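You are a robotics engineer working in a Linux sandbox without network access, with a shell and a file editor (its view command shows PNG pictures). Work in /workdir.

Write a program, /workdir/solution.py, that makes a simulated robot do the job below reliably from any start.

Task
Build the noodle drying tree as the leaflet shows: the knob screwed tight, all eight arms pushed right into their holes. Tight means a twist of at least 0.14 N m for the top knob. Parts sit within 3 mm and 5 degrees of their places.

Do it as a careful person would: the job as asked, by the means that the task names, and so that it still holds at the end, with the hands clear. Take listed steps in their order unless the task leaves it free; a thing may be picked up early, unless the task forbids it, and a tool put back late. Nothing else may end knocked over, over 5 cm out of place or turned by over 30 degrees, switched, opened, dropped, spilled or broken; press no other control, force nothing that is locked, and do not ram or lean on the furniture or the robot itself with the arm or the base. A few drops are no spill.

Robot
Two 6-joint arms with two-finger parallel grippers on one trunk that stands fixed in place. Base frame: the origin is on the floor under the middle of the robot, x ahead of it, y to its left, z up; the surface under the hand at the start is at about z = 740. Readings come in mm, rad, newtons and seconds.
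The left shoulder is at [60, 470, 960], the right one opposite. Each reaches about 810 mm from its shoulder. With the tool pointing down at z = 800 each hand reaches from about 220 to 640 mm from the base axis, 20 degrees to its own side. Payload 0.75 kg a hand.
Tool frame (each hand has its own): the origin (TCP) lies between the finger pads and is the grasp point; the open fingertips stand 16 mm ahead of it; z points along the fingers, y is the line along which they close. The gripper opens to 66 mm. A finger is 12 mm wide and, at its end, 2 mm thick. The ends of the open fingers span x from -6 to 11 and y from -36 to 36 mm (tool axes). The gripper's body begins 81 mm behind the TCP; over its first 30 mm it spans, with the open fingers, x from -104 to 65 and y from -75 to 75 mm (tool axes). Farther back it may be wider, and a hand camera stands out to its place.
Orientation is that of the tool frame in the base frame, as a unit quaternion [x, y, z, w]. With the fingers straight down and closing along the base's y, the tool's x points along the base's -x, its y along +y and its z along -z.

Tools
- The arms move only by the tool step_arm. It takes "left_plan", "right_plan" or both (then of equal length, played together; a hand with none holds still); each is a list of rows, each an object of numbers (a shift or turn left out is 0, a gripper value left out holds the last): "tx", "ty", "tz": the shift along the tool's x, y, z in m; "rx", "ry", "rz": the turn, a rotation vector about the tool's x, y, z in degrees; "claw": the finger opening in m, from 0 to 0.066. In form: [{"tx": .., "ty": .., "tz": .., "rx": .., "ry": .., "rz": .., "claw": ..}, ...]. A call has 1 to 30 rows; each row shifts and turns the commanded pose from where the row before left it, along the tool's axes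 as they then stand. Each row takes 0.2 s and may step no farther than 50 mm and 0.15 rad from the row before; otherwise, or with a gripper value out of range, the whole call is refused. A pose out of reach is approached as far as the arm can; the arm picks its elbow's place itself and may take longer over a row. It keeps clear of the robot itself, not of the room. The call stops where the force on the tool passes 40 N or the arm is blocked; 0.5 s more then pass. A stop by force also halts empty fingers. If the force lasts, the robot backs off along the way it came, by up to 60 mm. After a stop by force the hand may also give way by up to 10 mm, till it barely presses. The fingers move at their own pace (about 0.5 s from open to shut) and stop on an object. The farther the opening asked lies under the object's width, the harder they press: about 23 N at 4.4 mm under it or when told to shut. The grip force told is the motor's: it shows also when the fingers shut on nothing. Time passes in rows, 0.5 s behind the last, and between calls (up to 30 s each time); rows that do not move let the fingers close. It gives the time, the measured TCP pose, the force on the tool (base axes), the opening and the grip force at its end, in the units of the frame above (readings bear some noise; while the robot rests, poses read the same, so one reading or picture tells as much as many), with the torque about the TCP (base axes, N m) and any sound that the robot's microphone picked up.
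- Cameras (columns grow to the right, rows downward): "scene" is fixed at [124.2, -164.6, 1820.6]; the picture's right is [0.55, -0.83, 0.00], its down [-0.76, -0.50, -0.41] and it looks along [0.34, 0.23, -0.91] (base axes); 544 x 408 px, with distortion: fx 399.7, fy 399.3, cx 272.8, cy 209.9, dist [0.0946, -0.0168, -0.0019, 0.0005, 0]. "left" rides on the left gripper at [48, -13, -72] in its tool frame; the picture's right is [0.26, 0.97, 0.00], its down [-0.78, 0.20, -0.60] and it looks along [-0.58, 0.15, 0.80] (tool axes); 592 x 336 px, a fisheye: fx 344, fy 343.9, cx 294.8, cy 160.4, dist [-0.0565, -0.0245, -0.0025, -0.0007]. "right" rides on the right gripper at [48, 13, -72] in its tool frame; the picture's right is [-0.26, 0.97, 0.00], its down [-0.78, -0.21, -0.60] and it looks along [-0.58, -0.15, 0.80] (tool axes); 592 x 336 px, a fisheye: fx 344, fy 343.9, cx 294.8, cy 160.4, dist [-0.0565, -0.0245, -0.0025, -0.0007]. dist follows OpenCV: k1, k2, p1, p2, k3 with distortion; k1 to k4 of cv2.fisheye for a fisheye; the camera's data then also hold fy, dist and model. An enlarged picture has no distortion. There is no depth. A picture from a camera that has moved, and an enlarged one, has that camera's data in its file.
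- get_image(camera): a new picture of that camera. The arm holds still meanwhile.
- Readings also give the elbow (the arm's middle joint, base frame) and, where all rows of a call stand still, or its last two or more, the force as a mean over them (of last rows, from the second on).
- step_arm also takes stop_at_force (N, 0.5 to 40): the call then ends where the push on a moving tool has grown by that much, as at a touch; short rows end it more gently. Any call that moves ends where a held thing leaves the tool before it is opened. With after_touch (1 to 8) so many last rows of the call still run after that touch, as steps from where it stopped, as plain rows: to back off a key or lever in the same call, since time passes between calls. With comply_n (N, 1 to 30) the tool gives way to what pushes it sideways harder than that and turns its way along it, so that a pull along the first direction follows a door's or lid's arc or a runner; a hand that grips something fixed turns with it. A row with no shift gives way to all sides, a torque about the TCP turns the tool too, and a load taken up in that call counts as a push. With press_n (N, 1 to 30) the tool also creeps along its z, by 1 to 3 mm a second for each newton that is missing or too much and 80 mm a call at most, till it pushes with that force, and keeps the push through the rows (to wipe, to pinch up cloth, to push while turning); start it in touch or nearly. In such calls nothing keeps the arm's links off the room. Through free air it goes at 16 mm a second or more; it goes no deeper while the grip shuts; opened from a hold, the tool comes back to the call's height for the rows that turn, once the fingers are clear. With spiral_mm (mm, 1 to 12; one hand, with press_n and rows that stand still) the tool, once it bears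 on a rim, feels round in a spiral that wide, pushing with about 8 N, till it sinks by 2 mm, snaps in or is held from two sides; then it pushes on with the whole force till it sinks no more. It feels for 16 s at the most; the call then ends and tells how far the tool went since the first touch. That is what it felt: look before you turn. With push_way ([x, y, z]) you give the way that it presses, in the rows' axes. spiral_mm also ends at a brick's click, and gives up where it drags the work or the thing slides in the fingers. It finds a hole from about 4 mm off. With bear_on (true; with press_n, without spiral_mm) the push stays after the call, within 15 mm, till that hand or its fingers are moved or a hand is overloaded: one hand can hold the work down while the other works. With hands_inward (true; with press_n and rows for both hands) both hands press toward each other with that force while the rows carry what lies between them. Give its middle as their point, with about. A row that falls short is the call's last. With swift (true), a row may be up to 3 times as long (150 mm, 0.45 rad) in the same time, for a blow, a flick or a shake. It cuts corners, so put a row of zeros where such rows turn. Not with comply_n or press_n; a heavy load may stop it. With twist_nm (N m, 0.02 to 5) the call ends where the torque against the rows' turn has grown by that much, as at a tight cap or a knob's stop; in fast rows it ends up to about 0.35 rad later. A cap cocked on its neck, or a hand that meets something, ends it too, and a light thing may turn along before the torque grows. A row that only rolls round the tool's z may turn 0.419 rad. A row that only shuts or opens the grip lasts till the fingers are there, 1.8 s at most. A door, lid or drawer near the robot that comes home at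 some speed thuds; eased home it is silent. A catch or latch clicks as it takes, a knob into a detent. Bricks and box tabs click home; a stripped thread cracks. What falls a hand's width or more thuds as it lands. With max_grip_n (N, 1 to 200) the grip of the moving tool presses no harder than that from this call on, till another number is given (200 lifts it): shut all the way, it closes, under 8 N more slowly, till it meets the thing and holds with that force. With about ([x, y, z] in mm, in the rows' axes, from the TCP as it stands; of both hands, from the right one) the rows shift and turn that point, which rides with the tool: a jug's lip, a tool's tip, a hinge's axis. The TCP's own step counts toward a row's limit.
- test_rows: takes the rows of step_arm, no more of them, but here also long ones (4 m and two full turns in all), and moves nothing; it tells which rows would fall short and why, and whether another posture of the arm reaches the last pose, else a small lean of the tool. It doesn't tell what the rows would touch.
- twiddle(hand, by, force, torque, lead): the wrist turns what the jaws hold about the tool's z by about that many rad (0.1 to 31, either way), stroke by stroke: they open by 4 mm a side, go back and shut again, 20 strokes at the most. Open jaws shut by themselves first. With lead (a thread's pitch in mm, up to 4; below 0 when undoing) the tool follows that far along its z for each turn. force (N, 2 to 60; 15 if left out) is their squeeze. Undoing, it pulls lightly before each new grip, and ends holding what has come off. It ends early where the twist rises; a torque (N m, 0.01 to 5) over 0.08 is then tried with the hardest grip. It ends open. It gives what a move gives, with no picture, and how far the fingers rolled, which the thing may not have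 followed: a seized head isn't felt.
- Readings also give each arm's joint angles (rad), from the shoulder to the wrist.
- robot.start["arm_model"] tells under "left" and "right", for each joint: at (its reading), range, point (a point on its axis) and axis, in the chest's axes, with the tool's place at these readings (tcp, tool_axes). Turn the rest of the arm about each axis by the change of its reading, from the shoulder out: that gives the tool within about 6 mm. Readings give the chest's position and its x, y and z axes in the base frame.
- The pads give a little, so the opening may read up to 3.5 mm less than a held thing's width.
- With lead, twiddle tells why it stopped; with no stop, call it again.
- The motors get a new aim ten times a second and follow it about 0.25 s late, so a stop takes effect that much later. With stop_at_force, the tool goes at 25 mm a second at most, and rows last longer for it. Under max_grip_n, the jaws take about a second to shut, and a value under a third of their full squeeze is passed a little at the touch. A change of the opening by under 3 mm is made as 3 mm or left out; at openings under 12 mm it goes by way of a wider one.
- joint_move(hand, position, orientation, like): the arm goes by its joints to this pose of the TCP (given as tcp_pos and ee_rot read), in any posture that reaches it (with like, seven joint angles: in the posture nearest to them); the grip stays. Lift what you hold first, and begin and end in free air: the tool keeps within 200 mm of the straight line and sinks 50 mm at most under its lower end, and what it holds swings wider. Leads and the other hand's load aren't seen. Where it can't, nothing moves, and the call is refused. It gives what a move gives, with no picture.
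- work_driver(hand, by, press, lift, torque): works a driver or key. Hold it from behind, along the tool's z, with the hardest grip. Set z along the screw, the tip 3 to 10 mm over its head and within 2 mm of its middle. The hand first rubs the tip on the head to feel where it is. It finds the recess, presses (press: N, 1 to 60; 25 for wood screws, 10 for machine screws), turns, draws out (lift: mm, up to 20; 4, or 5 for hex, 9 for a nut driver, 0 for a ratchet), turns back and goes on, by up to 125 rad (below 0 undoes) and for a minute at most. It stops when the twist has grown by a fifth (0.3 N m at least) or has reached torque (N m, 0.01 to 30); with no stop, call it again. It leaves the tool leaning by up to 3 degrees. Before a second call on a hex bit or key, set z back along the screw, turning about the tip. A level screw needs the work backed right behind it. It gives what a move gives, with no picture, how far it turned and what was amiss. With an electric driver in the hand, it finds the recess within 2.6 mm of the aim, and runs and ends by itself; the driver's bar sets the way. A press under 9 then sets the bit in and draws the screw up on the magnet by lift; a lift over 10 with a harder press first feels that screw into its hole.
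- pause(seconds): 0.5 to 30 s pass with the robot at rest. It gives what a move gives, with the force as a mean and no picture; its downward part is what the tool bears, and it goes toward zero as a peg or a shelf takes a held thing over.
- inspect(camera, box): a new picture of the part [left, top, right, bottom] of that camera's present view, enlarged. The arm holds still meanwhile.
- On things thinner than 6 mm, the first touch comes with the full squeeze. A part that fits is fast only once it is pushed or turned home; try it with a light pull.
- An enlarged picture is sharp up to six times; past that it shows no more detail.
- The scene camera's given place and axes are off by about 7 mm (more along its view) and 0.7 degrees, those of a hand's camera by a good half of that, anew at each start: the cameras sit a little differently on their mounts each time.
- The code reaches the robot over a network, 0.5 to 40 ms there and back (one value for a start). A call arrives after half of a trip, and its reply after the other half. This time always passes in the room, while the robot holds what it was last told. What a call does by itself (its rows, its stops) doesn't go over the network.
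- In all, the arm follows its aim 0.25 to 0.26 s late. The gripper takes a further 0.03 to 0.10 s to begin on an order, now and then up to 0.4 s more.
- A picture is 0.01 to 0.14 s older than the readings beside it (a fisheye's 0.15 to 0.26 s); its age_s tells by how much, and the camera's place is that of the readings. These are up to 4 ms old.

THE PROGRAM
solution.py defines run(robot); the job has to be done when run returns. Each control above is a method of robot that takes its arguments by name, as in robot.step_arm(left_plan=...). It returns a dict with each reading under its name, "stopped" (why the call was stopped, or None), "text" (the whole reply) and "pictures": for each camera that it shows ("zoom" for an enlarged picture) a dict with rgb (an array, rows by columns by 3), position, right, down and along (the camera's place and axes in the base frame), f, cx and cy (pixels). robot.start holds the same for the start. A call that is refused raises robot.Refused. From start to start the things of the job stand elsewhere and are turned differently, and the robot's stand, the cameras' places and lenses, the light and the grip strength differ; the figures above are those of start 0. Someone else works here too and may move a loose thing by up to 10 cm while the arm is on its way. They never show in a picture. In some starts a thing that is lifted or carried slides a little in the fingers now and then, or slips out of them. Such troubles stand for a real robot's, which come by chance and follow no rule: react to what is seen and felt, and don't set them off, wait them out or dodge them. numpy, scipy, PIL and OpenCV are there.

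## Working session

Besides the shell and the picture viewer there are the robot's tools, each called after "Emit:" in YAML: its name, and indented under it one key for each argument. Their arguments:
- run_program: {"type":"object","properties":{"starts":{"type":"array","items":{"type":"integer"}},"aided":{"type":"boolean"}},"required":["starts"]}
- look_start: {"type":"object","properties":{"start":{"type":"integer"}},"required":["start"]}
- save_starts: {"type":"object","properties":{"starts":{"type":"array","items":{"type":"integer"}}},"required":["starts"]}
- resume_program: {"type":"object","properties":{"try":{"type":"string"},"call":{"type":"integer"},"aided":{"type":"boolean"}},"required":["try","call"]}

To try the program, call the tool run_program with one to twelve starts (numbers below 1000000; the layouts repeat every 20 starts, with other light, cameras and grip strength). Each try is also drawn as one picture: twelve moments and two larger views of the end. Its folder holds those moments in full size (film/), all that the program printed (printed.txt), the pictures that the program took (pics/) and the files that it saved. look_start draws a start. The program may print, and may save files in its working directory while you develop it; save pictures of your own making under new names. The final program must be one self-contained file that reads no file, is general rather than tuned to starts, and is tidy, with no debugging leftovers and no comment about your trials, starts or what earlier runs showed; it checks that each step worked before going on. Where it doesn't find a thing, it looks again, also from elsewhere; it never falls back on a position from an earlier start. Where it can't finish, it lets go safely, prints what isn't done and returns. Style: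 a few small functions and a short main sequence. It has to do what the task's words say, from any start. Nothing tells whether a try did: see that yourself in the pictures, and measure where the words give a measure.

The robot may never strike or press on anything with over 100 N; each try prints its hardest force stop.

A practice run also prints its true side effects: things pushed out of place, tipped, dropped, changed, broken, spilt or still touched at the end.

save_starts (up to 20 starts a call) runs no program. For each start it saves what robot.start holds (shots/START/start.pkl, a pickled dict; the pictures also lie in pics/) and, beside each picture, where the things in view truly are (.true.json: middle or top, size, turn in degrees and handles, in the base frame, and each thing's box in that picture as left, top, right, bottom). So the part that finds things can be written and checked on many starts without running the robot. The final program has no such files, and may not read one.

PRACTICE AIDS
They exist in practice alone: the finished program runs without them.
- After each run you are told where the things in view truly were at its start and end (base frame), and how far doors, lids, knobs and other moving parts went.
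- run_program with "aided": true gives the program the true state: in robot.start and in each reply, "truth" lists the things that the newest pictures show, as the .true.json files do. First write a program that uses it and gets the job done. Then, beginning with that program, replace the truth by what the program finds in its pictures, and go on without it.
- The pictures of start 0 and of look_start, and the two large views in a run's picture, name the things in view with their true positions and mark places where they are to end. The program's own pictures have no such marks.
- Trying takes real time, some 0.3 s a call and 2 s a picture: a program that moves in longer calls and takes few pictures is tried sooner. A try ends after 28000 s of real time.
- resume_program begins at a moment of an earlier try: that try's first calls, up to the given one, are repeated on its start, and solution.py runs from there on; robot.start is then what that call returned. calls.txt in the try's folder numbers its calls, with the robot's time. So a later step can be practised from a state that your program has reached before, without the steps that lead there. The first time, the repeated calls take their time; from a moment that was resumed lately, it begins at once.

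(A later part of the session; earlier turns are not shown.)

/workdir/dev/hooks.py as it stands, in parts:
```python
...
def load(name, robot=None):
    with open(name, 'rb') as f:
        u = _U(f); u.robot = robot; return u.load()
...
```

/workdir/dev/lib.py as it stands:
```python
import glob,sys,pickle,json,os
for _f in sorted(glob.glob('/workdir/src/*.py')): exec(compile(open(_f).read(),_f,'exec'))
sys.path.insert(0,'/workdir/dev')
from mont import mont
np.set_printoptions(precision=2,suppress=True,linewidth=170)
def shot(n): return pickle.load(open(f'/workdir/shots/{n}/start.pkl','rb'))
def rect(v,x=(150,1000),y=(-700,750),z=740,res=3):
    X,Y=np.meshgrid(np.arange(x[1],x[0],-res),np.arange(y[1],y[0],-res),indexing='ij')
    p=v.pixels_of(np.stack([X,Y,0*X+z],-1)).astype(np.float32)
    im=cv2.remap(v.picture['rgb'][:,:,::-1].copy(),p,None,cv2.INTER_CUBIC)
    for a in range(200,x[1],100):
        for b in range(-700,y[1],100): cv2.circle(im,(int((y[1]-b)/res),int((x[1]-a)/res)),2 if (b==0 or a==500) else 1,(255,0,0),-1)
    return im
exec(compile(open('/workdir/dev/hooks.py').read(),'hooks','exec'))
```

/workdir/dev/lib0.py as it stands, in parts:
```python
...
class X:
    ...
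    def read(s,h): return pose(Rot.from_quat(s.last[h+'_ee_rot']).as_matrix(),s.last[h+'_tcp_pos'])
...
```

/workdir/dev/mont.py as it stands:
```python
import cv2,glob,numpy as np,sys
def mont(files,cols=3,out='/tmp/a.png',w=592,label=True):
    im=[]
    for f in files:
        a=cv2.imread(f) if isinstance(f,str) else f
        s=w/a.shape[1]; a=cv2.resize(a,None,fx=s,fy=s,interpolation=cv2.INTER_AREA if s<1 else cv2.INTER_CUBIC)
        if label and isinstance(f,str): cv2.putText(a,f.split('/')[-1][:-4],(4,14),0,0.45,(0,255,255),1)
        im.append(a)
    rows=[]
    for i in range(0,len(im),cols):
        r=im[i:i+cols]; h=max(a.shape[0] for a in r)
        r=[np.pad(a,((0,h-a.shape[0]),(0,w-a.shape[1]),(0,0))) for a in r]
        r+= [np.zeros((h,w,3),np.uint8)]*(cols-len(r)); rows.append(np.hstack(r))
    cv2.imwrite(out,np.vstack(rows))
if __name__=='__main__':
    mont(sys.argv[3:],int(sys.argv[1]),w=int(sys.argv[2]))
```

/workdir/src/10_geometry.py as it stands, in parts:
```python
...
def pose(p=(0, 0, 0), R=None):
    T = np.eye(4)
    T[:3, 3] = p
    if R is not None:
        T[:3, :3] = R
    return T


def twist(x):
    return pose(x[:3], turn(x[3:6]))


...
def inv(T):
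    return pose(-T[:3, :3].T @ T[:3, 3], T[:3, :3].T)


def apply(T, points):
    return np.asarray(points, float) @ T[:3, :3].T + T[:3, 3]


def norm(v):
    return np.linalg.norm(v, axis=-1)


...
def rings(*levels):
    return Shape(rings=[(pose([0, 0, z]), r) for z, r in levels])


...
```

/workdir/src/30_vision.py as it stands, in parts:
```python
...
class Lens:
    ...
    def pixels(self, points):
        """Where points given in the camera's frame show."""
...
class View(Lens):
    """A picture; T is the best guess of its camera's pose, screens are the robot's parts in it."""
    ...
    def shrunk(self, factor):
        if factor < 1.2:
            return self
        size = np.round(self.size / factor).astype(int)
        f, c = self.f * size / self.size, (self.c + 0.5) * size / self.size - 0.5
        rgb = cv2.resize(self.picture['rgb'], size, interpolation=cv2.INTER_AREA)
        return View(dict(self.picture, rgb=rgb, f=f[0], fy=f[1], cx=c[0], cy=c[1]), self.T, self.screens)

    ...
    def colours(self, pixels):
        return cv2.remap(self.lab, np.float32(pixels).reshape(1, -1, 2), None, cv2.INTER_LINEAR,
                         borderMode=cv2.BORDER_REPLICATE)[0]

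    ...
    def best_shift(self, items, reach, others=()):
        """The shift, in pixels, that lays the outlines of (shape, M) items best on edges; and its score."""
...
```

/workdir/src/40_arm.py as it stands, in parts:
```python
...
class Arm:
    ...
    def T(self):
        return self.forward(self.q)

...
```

```bash
cd /workdir; cat runs/027_start4/printed.txt | cut -c1-200; ls runs/027_start4/dbg
```

```text
0 L [1.3  0.04 0.58] [-4.7  7.3 -4.4] R [ 1.37 -1.    0.2 ] [-6.2 -8.5 -2.5] c [ 4. -5. 17.] [ 3.  1. 10.] 
1 L [ 1.19 -0.65  1.88] [-6.6  5.8 -1.3] R [ 2.44 -1.37  0.8 ] [ -8.7 -14.5  -1.8] c [ 3. -6. 16.] [ 2.  4. 10.] 
    dark hub [398.0, 94.0, 885.0] yaw -73.0 tilt 1;    red hub [399.0, 93.0, 949.0] yaw 17.0 tilt 1;    dowel [420.0, 16.0, 885.0] yaw 106.0 tilt 15; r=81.0
2 L [ 1.19 -0.74  2.89] [-3.   5.8  0.9] R [ 2.82 -1.36  1.01] [ -6.7 -15.3  -0.6] c [ 2. -6. 15.] [-1.  7.  9.] 
3 L [ 2.1  -0.45  2.59] [0.4 8.7 0.4] R [ 3.31 -1.23  2.22] [-10.7 -21.2  -0.6] c [ 2. -6. 12.] [-3. 10.  8.] 
    dark hub [399.0, 95.0, 886.0] yaw -74.0 tilt 1;    red hub [400.0, 93.0, 950.0] yaw 17.0 tilt 1;    dowel [421.0, 16.0, 886.0] yaw 106.0 tilt 15; r=82.0
4 L [ 0.29 -0.55  0.98] [ 0.   7.6 -0.9] R [ 3.13 -0.94  1.52] [ -5.6 -19.    1.6] c [ 0. -6. 10.] [-6. 12.  7.] 
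5 L [1.4  0.14 1.09] [-1.1  9.8  2.8] R [ 4.05 -0.09  1.84] [ -0.3 -14.2   1.7] c [ 0. -6.  9.] [-9. 15.  5.] 
    dark hub [399.0, 96.0, 885.0] yaw -72.0 tilt 1;    red hub [400.0, 95.0, 949.0] yaw 18.0 tilt 1;    dowel [422.0, 17.0, 886.0] yaw 106.0 tilt 15; r=82.3
6 L [1.9  0.33 1.18] [-1.8 11.8  3.8] R [ 3.65 -0.18  0.84] [ -1.1 -18.4   2.5] c [-1. -7.  9.] [-13.  17.   4.] 
7 L [1.81 0.43 1.09] [-2.5 11.9  4.4] R [3.14 0.77 0.55] [  4.7 -13.    4.9] c [-2. -8.  8.] [-17.  18.   3.] 
    dark hub [399.0, 96.0, 884.0] yaw -73.0 tilt 1;    red hub [400.0, 95.0, 949.0] yaw 17.0 tilt 1;    dowel [421.0, 17.0, 885.0] yaw 106.0 tilt 15; r=82.0
8 L [0.39 0.44 0.38] [-8.2 16.1  7. ] R [2.75 0.85 0.15] [  7.8 -13.7   4.1] c [-3. -9.  7.] [-20.  20.   3.] 
9 L [1.61 0.24 0.3 ] [-4.9 16.7  7.1] R [ 1.68  0.45 -0.77] [  0.1 -21.2   0.7] c [ -3. -10.   6.] [-22.  21.   3.] 
    dark hub [398.0, 95.0, 884.0] yaw -74.0 tilt 1;    red hub [398.0, 95.0, 948.0] yaw 16.0 tilt 1;    dowel [420.0, 17.0, 883.0] yaw 106.0 tilt 15; r=81.0
10 L [ 1.31 -0.25  0.31] [-6.1 16.7  7.8] R [ 0.58  0.98 -0.98] [  2.3 -20.4   2.5] c [ -4. -11.   6.] [-24.  23.   3.] 
11 L [ 1.01 -0.85  0.5 ] [-5.1 19.5  5.2] R [-0.85  1.8  -0.99] [ -1.6 -23.8   0.4] c [ -5. -13.   6.] [-26.  25.   4.] 
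    dark hub [397.0, 94.0, 884.0] yaw -75.0 tilt 1;    red hub [397.0, 93.0, 948.0] yaw 16.0 tilt 1;    dowel [418.0, 15.0, 883.0] yaw 105.0 tilt 16; r=81.7
12 L [ 0.6  -2.15 -0.21] [-10.2  22.1   6.2] R [-1.95  2.41 -0.89] [ -2.1 -25.2   1.4] c [ -5. -14.   6.] [-26.  27.   5.] 
13 L [ 0.81 -3.15 -0.81] [-8.2 22.4  5.8] R [-1.24  5.15 -1.04] [ -8.  -31.3  -1.1] c [ -5. -15.   6.] [-25.  29.   6.] 
    dark hub [397.0, 92.0, 884.0] yaw -75.0 tilt 1;    red hub [397.0, 90.0, 948.0] yaw 17.0 tilt 1;    dowel [419.0, 14.0, 882.0] yaw 105.0 tilt 16; r=81.1
14 L [-0.6  -4.94 -2.21] [-11.6  20.9   6.8] R [-3.9   7.8  -0.12] [ -5.8 -27.3   0.9] c [ -4. -17.   6.] [-26.  30.   6.] 
15 L [ 1.38 -6.64 -1.53] [-14.6  22.3   6.3] R [-3.27  8.46 -0.31] [ -6.2 -28.8   0.8] c [ -2. -19.   8.] [-25.  31.   6.] 
    dark hub [397.0, 91.0, 885.0] yaw -74.0 tilt 1;    red hub [397.0, 88.0, 949.0] yaw 17.0 tilt 2;    dowel [419.0, 12.0, 883.0] yaw 106.0 tilt 15; r=82.0
16 L [ 2.7  -6.85 -1.32] [-12.2  24.2   7.4] R [-2.4   9.19 -0.49] [ -6.9 -30.6  -0.3] c [ -2. -21.   9.] [-24.  33.   7.] 
17 L [ 2.5  -7.84 -1.11] [-13.3  26.8   6. ] R [-2.   10.08 -0.47] [ -7.3 -30.4  -1.2] c [ -2. -23.  10.] [-25.  34.   7.] 
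    dark hub [398.0, 89.0, 885.0] yaw -74.0 tilt 2;    red hub [399.0, 86.0, 949.0] yaw 18.0 tilt 2;    dowel [421.0, 11.0, 883.0] yaw 106.0 tilt 15; r=81.3
18 L [ 2.5  -8.74 -1.01] [-15.3  27.6   6.6] R [-2.44 11.08 -0.06] [  1.2 -20.6   2.2] c [ -1. -25.  11.] [-26.  35.   7.] 
19 L [ 3.39 -9.94 -0.42] [-16.4  30.    4.9] R [-2.34 11.46 -0.55] [  2.  -21.6   1.9] c [ -1. -26.  12.] [-26.  36.   7.] 
    dark hub [399.0, 87.0, 885.0] yaw -74.0 tilt 3;    red hub [400.0, 83.0, 949.0] yaw 18.0 tilt 3;    dowel [421.0, 9.0, 882.0] yaw 106.0 tilt 16; r=81.1
20 L [  4.3  -11.04   0.18] [-15.9  31.9   7. ] R [-3.07 13.94 -0.42] [ -7.2 -32.3  -2.3] c [ -1. -28.  13.] [-28.  38.   8.] 
21 L [  5.1  -13.24   1.28] [-18.   32.2   8. ] R [-3.14 14.72 -0.2 ] [ -5.6 -31.5  -1.3] c [ -1. -30.  12.] [-28.  39.   8.] 
    dark hub [400.0, 84.0, 886.0] yaw -74.0 tilt 4;    red hub [402.0, 78.0, 950.0] yaw 17.0 tilt 4;    dowel [423.0, 6.0, 881.0] yaw 106.0 tilt 16; r=81.5
22 L [  4.79 -14.52   1.68] [-17.   33.    9.4] R [-3.75 16.58  0.41] [ -7.  -31.1  -1.5] c [ -2. -32.  11.] [-30.  40.   8.] 
23 L [  5.19 -15.52   2.27] [-17.1  34.8  10.3] R [-4.35 18.91  0.64] [  9.  -14.3   2.4] c [ -2. -34.  10.] [-31.  42.   8.] 
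    dark hub [401.0, 82.0, 887.0] yaw -74.0 tilt 4;    red hub [402.0, 75.0, 950.0] yaw 18.0 tilt 5;    dowel [423.0, 4.0, 881.0] yaw 106.0 tilt 16; r=81.3
24 L [  7.48 -14.54   2.57] [1.7 3.  1.7] R [-4.67 18.97  0.43] [-4.9 -4.9 -2.3] c [ -2. -36.   8.] [-31.  42.   7.] stopped in row 2 (left hand): the force on the tool passed its limit at 40 N (the r
    dark hub [401.0, 81.0, 888.0] yaw -73.0 tilt 6;    red hub [403.0, 74.0, 951.0] yaw 18.0 tilt 6;    dowel [424.0, 1.0, 879.0] yaw 106.0 tilt 16; r=83.7
    dark hub [395.0, 91.0, 884.0] yaw -72.0 tilt 1;    red hub [394.0, 90.0, 948.0] yaw 18.0 tilt 2;    dowel [428.0, -17.0, 874.0] yaw 107.0 tilt 17; r=113.4
    dark hub [396.0, 93.0, 884.0] yaw -73.0 tilt 0;    red hub [397.0, 93.0, 948.0] yaw 18.0 tilt 0;    dowel [429.0, -19.0, 879.0] yaw 107.0 tilt 17; r=116.9
    dark hub [396.0, 93.0, 884.0] yaw -73.0 tilt 0;    red hub [397.0, 93.0, 948.0] yaw 18.0 tilt 0;    dowel [429.0, -22.0, 878.0] yaw 107.0 tilt 17; r=119.8
    dark hub [396.0, 93.0, 884.0] yaw -73.0 tilt 0;    red hub [397.0, 93.0, 948.0] yaw 18.0 tilt 0;    dowel [431.0, -25.0, 878.0] yaw 107.0 tilt 17; r=123.2
    dark hub [396.0, 93.0, 884.0] yaw -73.0 tilt 0;    red hub [397.0, 93.0, 948.0] yaw 18.0 tilt 0;    dowel [430.0, -28.0, 879.0] yaw 107.0 tilt 17; r=125.8
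   swing left dq [-0.1   0.13 -0.03 -0.17  0.04  0.04] dt 1.0 miss [-0.05  0.21 -1.03 -0.08  0.21 -0.34]
0558_0.jpg
0558_1.jpg
0558_2.jpg
```

```bash
cd /workdir; cat > /tmp/f4.py <<'E'
exec(open('/workdir/dev/lib.py').read())
shop,vs,H=load('runs/027_start4/hole.pkl')
ims=[];ims2=[]
for v in vs:
    a=v.picture['rgb'][:,:,::-1].astype(np.float32)/255
    ims.append((a*255).astype(np.uint8))
    g=cv2.GaussianBlur(a,(0,0),2); ims2.append((np.clip(g/np.percentile(g[...,2],12),0,1)**.7*255).astype(np.uint8))
mont(ims+ims2,3,w=600)
E
python3 /tmp/f4.py
```

```text
(no output)
```

View /tmp/a.png

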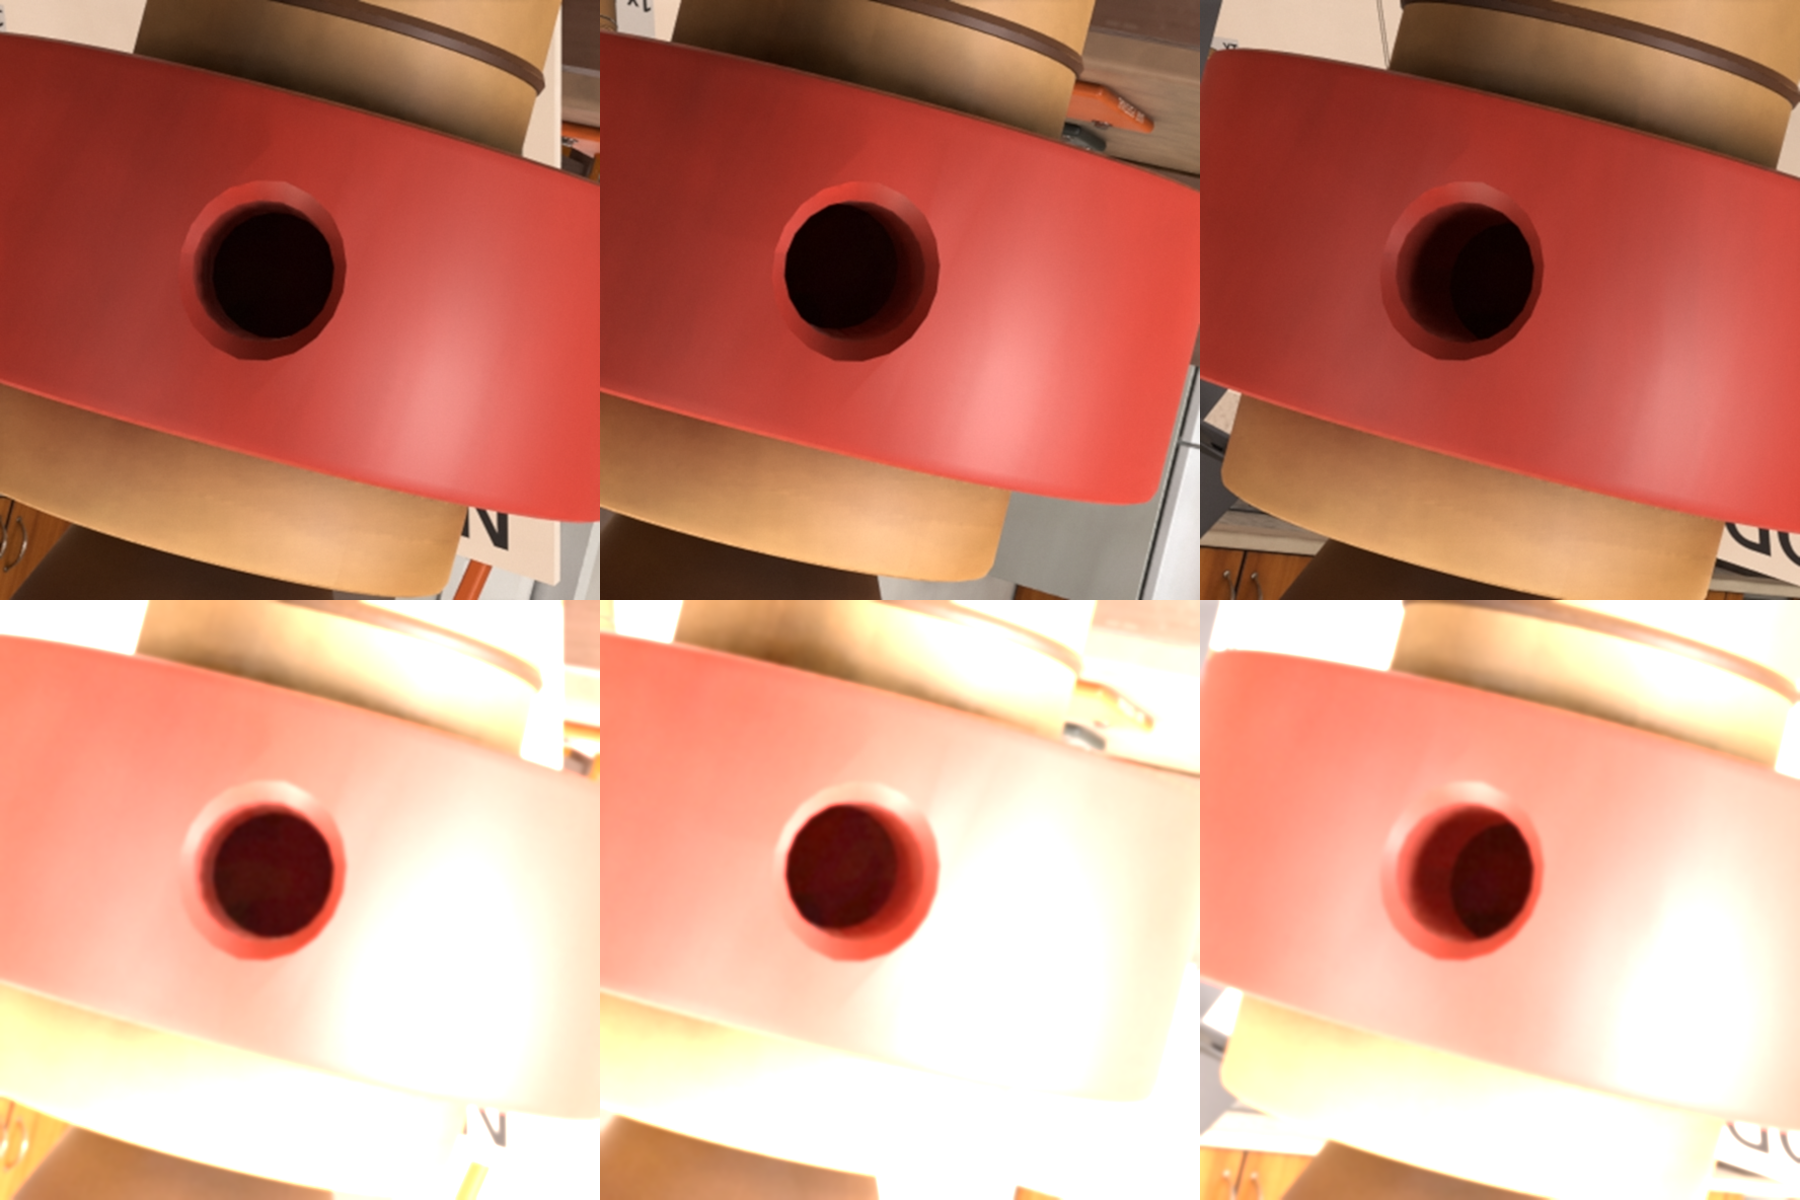

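```bash
cd /workdir; cat > /tmp/f5.py <<'E'
exec(open('/workdir/dev/lib.py').read())
shop,vs,H=load('runs/027_start4/hole.pkl')
W=[]
for v in vs:
    g=np.log(cv2.GaussianBlur(v.picture['rgb'].astype(np.float32),(0,0),1.5)+3)
    w=View(dict(v.picture,rgb=np.clip((g-1)*55,0,255).astype(np.uint8)),v.T).shrunk(2); W.append(w)
# step 1: mouth rings, per-view lateral shift
mouth=rings((-1.2,4.65)); 
c=[]
for w in W:
    sh,sc=w.best_shift([(mouth,inv(w.T)@H)],60); print(sh,sc)
    d=norm(w.T[:3,3]-H[:3,3]); w.T=w.T@pose([-sh[0]*d/w.f[0],-sh[1]*d/w.f[0],0])
def model(x):
    out=[]
    for i,w in enumerate(W):
        M=pose([x[2*i],x[2*i+1],0])@inv(w.T)@H@twist([0,0,0,x[6],x[7],0])
        out+= [M@np.diag([1+x[8],1+x[8],1,1]), M@pose([0,0,-x[9]])@np.diag([1+x[8],1+x[8],1,1])]
    return out
from scipy.optimize import minimize
a=np.linspace(0,2*np.pi,90,endpoint=False)
def score(x,which):
    s=0
    for i,w in enumerate(W):
        M=pose([x[2*i],x[2*i+1],0])@inv(w.T)@H@twist([0,0,0,x[6]/50,x[7]/50,0])
        def ring(z,r): return w.pixels(apply(M,np.c_[r*np.cos(a),r*np.sin(a),z+0*a]))
        def L(p): return w.colours(p)[:,0]
        if which==0: s+=np.mean(np.sqrt(np.abs(L(ring(-1.2,x[8]+.15))-L(ring(-1.2,x[8]-.15)))))
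        else:
            p=ring(-x[9],x[8]); m=ring(-1.2,x[8]); vis=norm(p-m.mean(0))<norm(m-m.mean(0)).mean()-4
            s+=np.sum(vis*(L(ring(-x[9],x[8]+.15))-L(ring(-x[9],x[8]-.15))))/40
    return -s
x=np.r_[np.zeros(8),4.65,18]
r=minimize(lambda y:score(np.r_[y[:6],0,0,y[6],18],0),np.r_[np.zeros(6),4.65],method='Powell'); x[:6]=r.x[:6]; x[8]=r.x[6]; print(x)
for D in np.arange(15,24,.5):
    best=min((score(np.r_[x[:6],u,v,x[8],D],1),u,v) for u in np.arange(-3,3.1,.4) for v in np.arange(-3,3.1,.3)); print(D,np.round(best,2))
E
python3 /tmp/f5.py
```

```text
[-20 -14] 0.6627474
[-22 -14] 0.6823004
[-23 -14] 0.65148985
[ 0.   -0.02 -0.04 -0.02 -0.01 -0.02  0.    0.    4.53 18.  ]
15.0 [-19.81  -1.8   -0.6 ]
15.5 [-21.04  -1.8   -0.3 ]
16.0 [-22.24  -1.8   -0.3 ]
16.5 [-22.52  -1.8   -0.3 ]
17.0 [-22.25  -1.8   -0.3 ]
17.5 [-20.74  -1.4   -0.3 ]
18.0 [-19.63  -1.4   -0.3 ]
18.5 [-18.48  -1.    -0.6 ]
19.0 [-18.15  -1.    -0.3 ]
19.5 [-17.3  -0.6  -0.3]
20.0 [-16.87  -0.6   -0.3 ]
20.5 [-16.1  -0.6  -0.6]
21.0 [-15.57  -0.6   -0.3 ]
21.5 [-15.46   0.6   -0.6 ]
22.0 [-15.28   0.6   -0.6 ]
22.5 [-15.14   1.    -0.6 ]
23.0 [-15.02   1.    -0.6 ]
23.5 [-14.53   1.    -0.6 ]
```

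```bash
cd /workdir
cat dev/cal2.py | head -70; sed -n 1,60p runs/006_start4/solution.py | head -5; grep -n "def run" -A40 runs/006_start4/solution.py | cut -c1-220
```

```text
import sys,pickle; sys.path.insert(0,'dev')
from v0 import *
from scipy.optimize import least_squares
np.set_printoptions(precision=2,suppress=True,linewidth=170)
J=[0,1,3,4,5,6]
def chain(m,q):
    T=pose([0,0,960]); P=[];A=[]
    for j,a in zip(J,q):
        p,ax=np.array(m['point'][j]),unit(np.array(m['axis'][j]))
        P.append(apply(T,p));A.append(T[:3,:3]@ax)
        R=turn(ax*(a-m['at'][j])); T=T@pose(p-R@p,R)
    return T@pose(m['tcp'],Rotation.from_matrix(np.array(m['tool_axes']).T).as_matrix()),np.array(P),np.array(A)
for run in sys.argv[1:]:
  d=pickle.load(open(f'runs/{run}/cal.pkl','rb'))
  for h in('left','right'):
    m=d['model'][h]; O=[o for o in d['out'] if o['h']==h and o['sup']>.45]
    e=np.array([np.r_[(inv(o['tcp'])@chain(m,o['q'][J])[0])[:3,3],np.degrees(turn_of((inv(o['tcp'])@chain(m,o['q'][J])[0])[:3,:3]))] for o in O])
    M=np.mean([inv(o['tcp'])@o['told'] for o in O],0); M[:3,:3]=Rotation.from_matrix(M[:3,:3]).as_matrix()
    print(run,h,len(O),'fk err',np.abs(e).max(0),'mount',M[:3,3])
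    def feats(o):
        T,P,A=chain(m,o['q'][J]); g=np.array([0,0,-1.])
        com=[(P[1]+P[2])/2,(P[2]+P[4])/2,P[4]+.45*(T[:3,3]-P[4])]; ms=[.8,.7,.9]
        tau=np.zeros(6)
        for j in range(6):
            for c,mm,first in zip(com,ms,(1,3,5)):
                if j<=first: tau[j]+=A[j]@np.cross(c-P[j],g*mm*9.8)/1000
        Jm=np.array([np.r_[np.cross(A[j],T[:3,3]-P[j])/1000,A[j]] for j in range(6)])
        return tau,Jm@np.r_[o['F'],o['M']],T
    Fs=[feats(o) for o in O]
    def res(x,mode):
        out=[]
        for o,(tau,fr,T0) in zip(O,Fs):
            dq=x[:6].copy()
            if mode>0: dq=dq+x[12:18]*tau
            if mode==2: dq=dq+x[18:24]*fr
            if mode==3: dq=dq+x[18:24]*(o['q'][J]-[.7,.3,1.5,0,1.4,0])
            T=chain(m,o['q'][J]+dq)[0]@inv(T0)@o['told']@inv(M)@twist(x[6:12])@M
            E=inv(o['C'])@T
            out.append(np.r_[E[:3,3],turn_of(E[:3,:3])*300])
        return np.r_[np.ravel(out),x[:6]/.1,x[6:9]/5,x[9:12]/.01,x[12:]/.05]
    for mode in(0,1,2,3):
        r=least_squares(res,np.zeros(24),args=(mode,),loss='soft_l1',x_scale=[.01]*6+[1]*3+[.01]*15); x=r.x
        e=r.fun[:-24].reshape(-1,6)
        print('  ',mode,'rms',(np.median(np.abs(e),0)*1.48*[1,1,1,.191,.191,.191]),'off',np.degrees(x[:6]),'mnt',x[6:9],np.degrees(x[9:12]))
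        if mode: print('        sag',np.degrees(x[12:18]),'x',np.degrees(x[18:]))
import numpy as np, cv2, pickle, time, os
from scipy.spatial.transform import Rotation as Rot
np.set_printoptions(precision=2,suppress=True,linewidth=160)
def pose(R,p):
    T=np.eye(4);T[:3,:3]=R;T[:3,3]=p;return T
40:def run(robot):
41-    x=X(robot)
42-    rng=np.random.default_rng(5)
43-    x.move('right',pose(tool(-30,0),[330,-640,1000]),quiet=True)
44-    x.move('left',pose(tool(30,0),[330,640,1000]),quiet=True)
45-    x.snap('scene')
46-    p=x.log[-1]['pic']
47-    def pj(P):
48-        Xc=(np.array(P)-p['position'])@np.array([p['right'],p['down'],p['along']]).T
49-        return p['f']*Xc[:2]/Xc[2]+[p['cx'],p['cy']]
50-    for P in ([450,330,748],[470,30,748],[470,-250,748]):
51-        u,v=pj(P); w=190*p['f']/400
52-        x.snap('scene',[max(0,u-w/2),max(0,v-w*.375),min(544,u+w/2),min(408,v+w*.375)])
53-    for h,s in (('left',1),('right',-1)):
54-        for g in (66,45,25,10,0):
55-            x.move(h,pose(tool(0,0),[350,s*470,950]),claw=g,still=4,quiet=True); x.snap(h,tag='gap')
56-        x.move(h,x.cmd[h],claw=66,still=2,quiet=True)
57-        n=0
58-        while n<26:
59-            P=np.array([rng.uniform(400,520),(rng.uniform(0,380) if s>0 else rng.uniform(-330,80)),750])
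60-            az0=np.degrees(np.arctan2(P[1]-s*470,P[0]-60))
61-            az=az0+rng.uniform(-45,45); tilt=rng.uniform(-25,30); roll=rng.choice([0,rng.uniform(-70,70)])
62-            R=tool(az,tilt,roll); al=R@np.array([-.58,.15*s,.8]); c=R@np.array([48,-13*s,-72])
63-            T=pose(R,P-al*rng.uniform(260,420)-c)
64-            W=T[:3,3]-200*R[:,2]; d=W-[60,s*470,960]
65-            if T[2,3]<900 or np.linalg.norm(d)>585 or np.hypot(*d[:2])<170 or d[0]<30: continue
66-            n+=1
67-            x.move(h,T,quiet=True,still=1); x.snap(h,tag='cal')
68-            if n%4==0:
69-                for sg in (1,-1):
70-                    T2=T@pose(rv(sg*np.array([.06,.06,.06])),[0,0,0]); T2[:3,3]+=sg*np.array([10,10,10])
71-                    x.move(h,T2,quiet=True); x.move(h,T,quiet=True,still=1); x.snap(h,tag='rep')
72-        x.move(h,pose(tool(30*s,0),[330,s*640,1000]),quiet=True)
73-    x.save()
```

```bash
cd /workdir; ls; ls src dev; wc -l src/*; cat src/10_geometry.py src/20_parts.py
```

```text
dev
pics
runs
shots
solution.py
src
start0
dev:
a0.py
build.sh
cal1.py
cal2.py
e1.py
e2.py
e3.py
e4.py
guard.py
hooks.py
lib.py
lib0.py
mont.py
v0.py
x1.py
x10.py
x11.py
x12.py
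x13.py
x14.py
x2.py
x3.py
x4.py
x5.py
x6.py
x7.py
x7lib.py
x8.py
x9.py
xlib.py

src:
10_geometry.py
20_parts.py
30_vision.py
40_arm.py
50_workshop.py
60_handle.py
  219 src/10_geometry.py
   85 src/20_parts.py
  168 src/30_vision.py
  180 src/40_arm.py
  164 src/50_workshop.py
  115 src/60_handle.py
  931 total
"""Builds the noodle drying tree with two arms.

The parts are found by fitting their outlines to the edges in the pictures. The arms
are calibrated on the same outlines. One hand then places each part while the other
hand's camera watches. Units: mm, rad and N, unless a name says degrees.
"""
import itertools
from functools import cached_property

import cv2
import numpy as np
from scipy.spatial import ConvexHull
from scipy.spatial.transform import Rotation

TABLE = 740.0
UP = np.array([0.0, 0.0, 1.0])
DEG = np.pi / 180


class Trouble(Exception):
    """A step did not work out."""


# ---------------------------------------------------------------- poses

def turn(v):
    return cv2.Rodrigues(np.asarray(v, float))[0]


def turn_of(R):
    return Rotation.from_matrix(R).as_rotvec()


def yawed(angle):
    return turn([0, 0, angle])


def pose(p=(0, 0, 0), R=None):
    T = np.eye(4)
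    T[:3, 3] = p
    if R is not None:
        T[:3, :3] = R
    return T


def twist(x):
    return pose(x[:3], turn(x[3:6]))


def nudged(T, x):
    """T shifted by x[:3] and turned about its origin by x[3:], in base axes."""
    return pose(T[:3, 3] + x[:3], turn(x[3:6]) @ T[:3, :3])


def slid(T, x):
    """T shifted by x[:2] in the level and turned about the vertical by x[2]."""
    return nudged(T, [x[0], x[1], 0, 0, 0, x[2]])


def lifted(T, height):
    return pose(height * UP) @ T


def gap_to(A, B):
    return np.r_[B[:3, 3] - A[:3, 3], turn_of(B[:3, :3] @ A[:3, :3].T)]


def inv(T):
    return pose(-T[:3, :3].T @ T[:3, 3], T[:3, :3].T)


def apply(T, points):
    return np.asarray(points, float) @ T[:3, :3].T + T[:3, 3]


def norm(v):
    return np.linalg.norm(v, axis=-1)


def unit(v):
    return v / np.linalg.norm(v, axis=-1, keepdims=True)


def bearing(v):
    return np.arctan2(v[1], v[0])


def wrap(angle, period=2 * np.pi):
    return (angle + period / 2) % period - period / 2


def pointing(azimuth, lean):
    """Tool axes with level jaws: fingers down, then raised by lean toward azimuth."""
    return yawed(azimuth) @ turn([0, np.pi - lean, 0])


def aligning(a, b):
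    """The least turn that takes direction a to direction b."""
    axis = np.cross(a, b)
    return turn(axis / (norm(axis) + 1e-12) * np.arctan2(norm(axis), a @ b))


# ---------------------------------------------------------------- shapes

class Solid:
    """A convex body, as bounding planes and as points on its surface."""

    def __init__(self, corners):
        self.corners = np.array(corners, float)
        self.hull = ConvexHull(self.corners)
        self.planes = np.unique(self.hull.equations.round(4), axis=0)
        self.middle = self.corners.mean(0)
        self.radius = norm(self.corners - self.middle).max()

    def skin(self, step):
        points = []
        for a, b, c in self.corners[self.hull.simplices]:
            n = int(max(norm(a - b), norm(b - c), norm(c - a)) / step) + 1
            points += [a + (b - a) * i / n + (c - a) * j / n for i in range(n + 1) for j in range(n + 1 - i)]
        points = np.vstack([self.corners, points])
        return points[np.unique(np.round(points / step), axis=0, return_index=True)[1]]

    def heights(self, points):
        return points @ self.planes[:, :3].T + self.planes[:, 3]

    def hides(self, eye, points):
        a, b = self.heights(points) + 0.1, self.heights(eye) + 0.1
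        cut = a / (a - b + 1e-12)
        enters = np.where(a > 0, np.where(b > 0, 2, cut), 0).max(1)
        return enters < np.where((a <= 0) & (b > 0), cut, 1).min(1)


class Shape:
    """Straight edges, rings and round walls that show in pictures, and solids that hide them."""

    def __init__(self, lines=(), rings=(), walls=(), solids=()):
        self.lines, self.rings, self.walls, self.solids = list(lines), list(rings), list(walls), list(solids)

    def __add__(self, other):
        return Shape(self.lines + other.lines, self.rings + other.rings,
                     self.walls + other.walls, self.solids + other.solids)

    def bulk(self):
        return Shape(solids=self.solids)

    @cached_property
    def corners(self):
        return np.vstack([solid.corners for solid in self.solids])

    @cached_property
    def skin(self):
        return np.vstack([solid.skin(max(5.0, solid.radius / 12)) for solid in self.solids])

    def outline(self, eye, step):
        """Points on the edges as seen from eye, and the edges' directions there."""
        lines, limbs = list(self.lines), []
        for z0, r0, z1, r1 in self.walls:
            cosine = (r0 - (r0 - r1) / (z1 - z0) * (eye[2] - z0)) / (norm(eye[:2]) + 1e-9)
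            limb = np.arccos(np.clip(cosine, -1, 1))
            if limbs and limbs[-1][0] == (z0, r0) and abs(limb - limbs[-1][1]) > 0.01:
                arc = np.linspace(limbs[-1][1], limb, int(abs(limb - limbs[-1][1]) * 8) + 2)
                spans = [[(a, z0, r0), (b, z0, r0)] for a, b in zip(arc, arc[1:])]
            else:
                spans = []
            spans += [[(limb, z0, r0), (limb, z1, r1)]] * int(abs(cosine) < 1)
            lines += [[yawed(bearing(eye) + side * a) @ [r, 0, z] for a, z, r in span] for span in spans for side in (1, -1)]
            limbs.append(((z1, r1), limb))
        points, ways = [np.zeros((0, 3))], [np.zeros((0, 3))]
        for a, b in np.reshape(np.array(lines, float), (-1, 2, 3)):
            n = int(np.clip(norm(b - a) / step, 1, 250))
            points.append(a + (b - a) * (np.arange(n)[:, None] + 0.5) / n)
            ways.append(np.tile(unit(b - a), (n, 1)))
        for T, r in self.rings:
            a = np.linspace(0, 2 * np.pi, int(np.clip(2 * np.pi * r / step, 10, 250)), endpoint=False)
            points.append(apply(T, np.c_[r * np.cos(a), r * np.sin(a), 0 * a]))
            ways.append(np.c_[-np.sin(a), np.cos(a), 0 * a] @ T[:3, :3].T)
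        return np.vstack(points), np.vstack(ways)

    def distance(self, points):
        """How near the points come to the solids; below zero inside, never overrated."""
        least = 40.0
        for solid in self.solids:
            away = points - solid.middle
            near = points[np.einsum('ij,ij->i', away, away) < (solid.radius + max(least, 0)) ** 2]
            if len(near):
                least = min(least, solid.heights(near).max(1).min())
        return least


def box(xs, ys, zs):
    return Shape(solids=[Solid(list(itertools.product(xs, ys, zs)))])


def frame(width, depth, z):
    corners = np.array([[1, 1, 1], [-1, 1, 1], [-1, -1, 1], [1, -1, 1]]) * [width / 2, depth / 2, z]
    return Shape([(corners[i - 1], corners[i]) for i in range(4)])


def block(width, depth, z0, z1):
    low, high = frame(width, depth, z0), frame(width, depth, z1)
    uprights = Shape([(a[0], b[0]) for a, b in zip(low.lines, high.lines)])
    return low + high + uprights + box((-width / 2, width / 2), (-depth / 2, depth / 2), (z0, z1))


def rings(*levels):
    return Shape(rings=[(pose([0, 0, z]), r) for z, r in levels])


def turned(*profile):
    """A round body from its (z, radius) profile, without rims."""
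    a = np.linspace(0, 2 * np.pi, 32, endpoint=False)
    corners = np.vstack([np.c_[r * np.cos(a), r * np.sin(a), z + 0 * a] for z, r in profile])
    return Shape(walls=[p + q for p, q in zip(profile, profile[1:])], solids=[Solid(corners)])


def drum(height, radius):
    profile = (-height / 2, radius), (height / 2, radius)
    return turned(*profile) + rings(*profile)


# ---------------------------------------------------------------- the parts and the hand

def hole_pose(angle):
    """A side hole's mouth in its hub's frame, z pointing out."""
    return pose(R=yawed(angle)) @ pose([30, 0, 0], turn([0, np.pi / 2, 0]))


def hub(first_hole):
    holes = [(hole_pose(first_hole + k * np.pi / 2) @ pose([0, 0, z]), r) for k in range(4) for z, r in [(-0.05, 5.7)]]
    return drum(24, 30) + frame(14.4, 14.4, 12) + frame(14.4, 14.4, -12) + Shape(rings=holes)


def sleeve(height):
    return drum(height, 16) + rings((height / 2, 11), (-height / 2, 11))


FIRST_HOLE = {'dark hub': 0.0, 'red hub': np.pi / 4}
KNOB_PROFILE = (-14.5, 9.0), (-4.0, 14.7), (7.0, 14.7), (14.5, 8.0)
SHAPES = {
    'parts board': block(260, 290, -4, 4),
    'dowel board': block(200, 290, -4, 4),
    'base': block(150, 150, -8, 16) + block(146, 146, -16, -8).bulk() + frame(15.8, 15.8, 16),
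    'post': block(14, 14, -114.5, 98.5) + turned((98.5, 2.8), (114, 2.8)),
    'long sleeve': sleeve(100),
    'dark hub': hub(FIRST_HOLE['dark hub']),
    'short sleeve': sleeve(40),
    'red hub': hub(FIRST_HOLE['red hub']),
    'washer': drum(9, 19) + rings((4.5, 3.9), (-4.5, 3.9)),
    'knob': turned(*KNOB_PROFILE) + rings(KNOB_PROFILE[0], KNOB_PROFILE[-1], (-14.5, 3.3)),
    'dowel': turned((-70, 3.2), (-67.7, 4.5), (67.7, 4.5), (70, 3.2)) + rings((-70, 3.2), (70, 3.2)),
}
# The post's two cradles and the dowels' two rails stand on their boards.
SHAPES['parts board'] += box((-70, -60), (103, 127), (4, 18)) + box((60, 70), (103, 127), (4, 18))
SHAPES['dowel board'] += box((-47, -39), (-135, 135), (4, 17)) + box((39, 47), (-135, 135), (4, 17))


def finger(side):
    """One finger, y counted from its pad."""
    levels = (16, -1, 10, 2), (-36, -24, 29, 22), (-50, -32, 33, 25), (-58, -28, 28, 25), (-75, -23, 23, 25)
    return Shape(solids=[Solid([(x, side * y, z) for z, x0, x1, thick in levels for x in (x0, x1) for y in (0, thick)])])


def finger_edges(side):
    edges = [(-1, 0, 16), (-20, 5.3, -38)], [(-1, 0, 16), (10, 0, 16)], [(10, 2, 16), (16.1, 15.9, -15.7)]
    return Shape([np.array(edge) * [1, side, 1] for edge in edges])


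FINGERS = {side: finger(side) for side in (1, -1)}
FINGER_EDGES = {side: finger_edges(side) for side in (1, -1)}
PALM = {side: box((-27, 27), (-76, 76), (-106, -73)) + box((-38, 30), (-32, 32), (-230, -100))
        + box((-104, -42), (-24, 24), (-135, -86)) + box((42, 66), lens_housing, (-88, -66))
        for side, lens_housing in (('left', (-27, -3)), ('right', (3, 27)))}
FOREARM_SHAPE = box((-320, 25), (-35, 35), (-30, 30))


class Thing:
    """A part or board. T is its pose in the base frame, z along its axis; it rides on its carrier."""

    def __init__(self, kind, T):
        self.kind, self.shape, self.carrier, self.place = kind, SHAPES[kind], None, T

    @property
    def T(self):
        return self.carrier.T @ self.place if self.carrier else self.place

    @T.setter
    def T(self, T):
        self.place = inv(self.carrier.T) @ T if self.carrier else T

    @property
    def at(self):
        return self.T[:3, 3]

    @property
    def axis(self):
        return self.T[:3, 2]

    def ride_on(self, carrier):
        T = self.T
        self.carrier = carrier
        self.T = T

    def rides_on(self, carrier):
        return self.carrier is carrier or (isinstance(self.carrier, Thing) and self.carrier.rides_on(carrier))
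```

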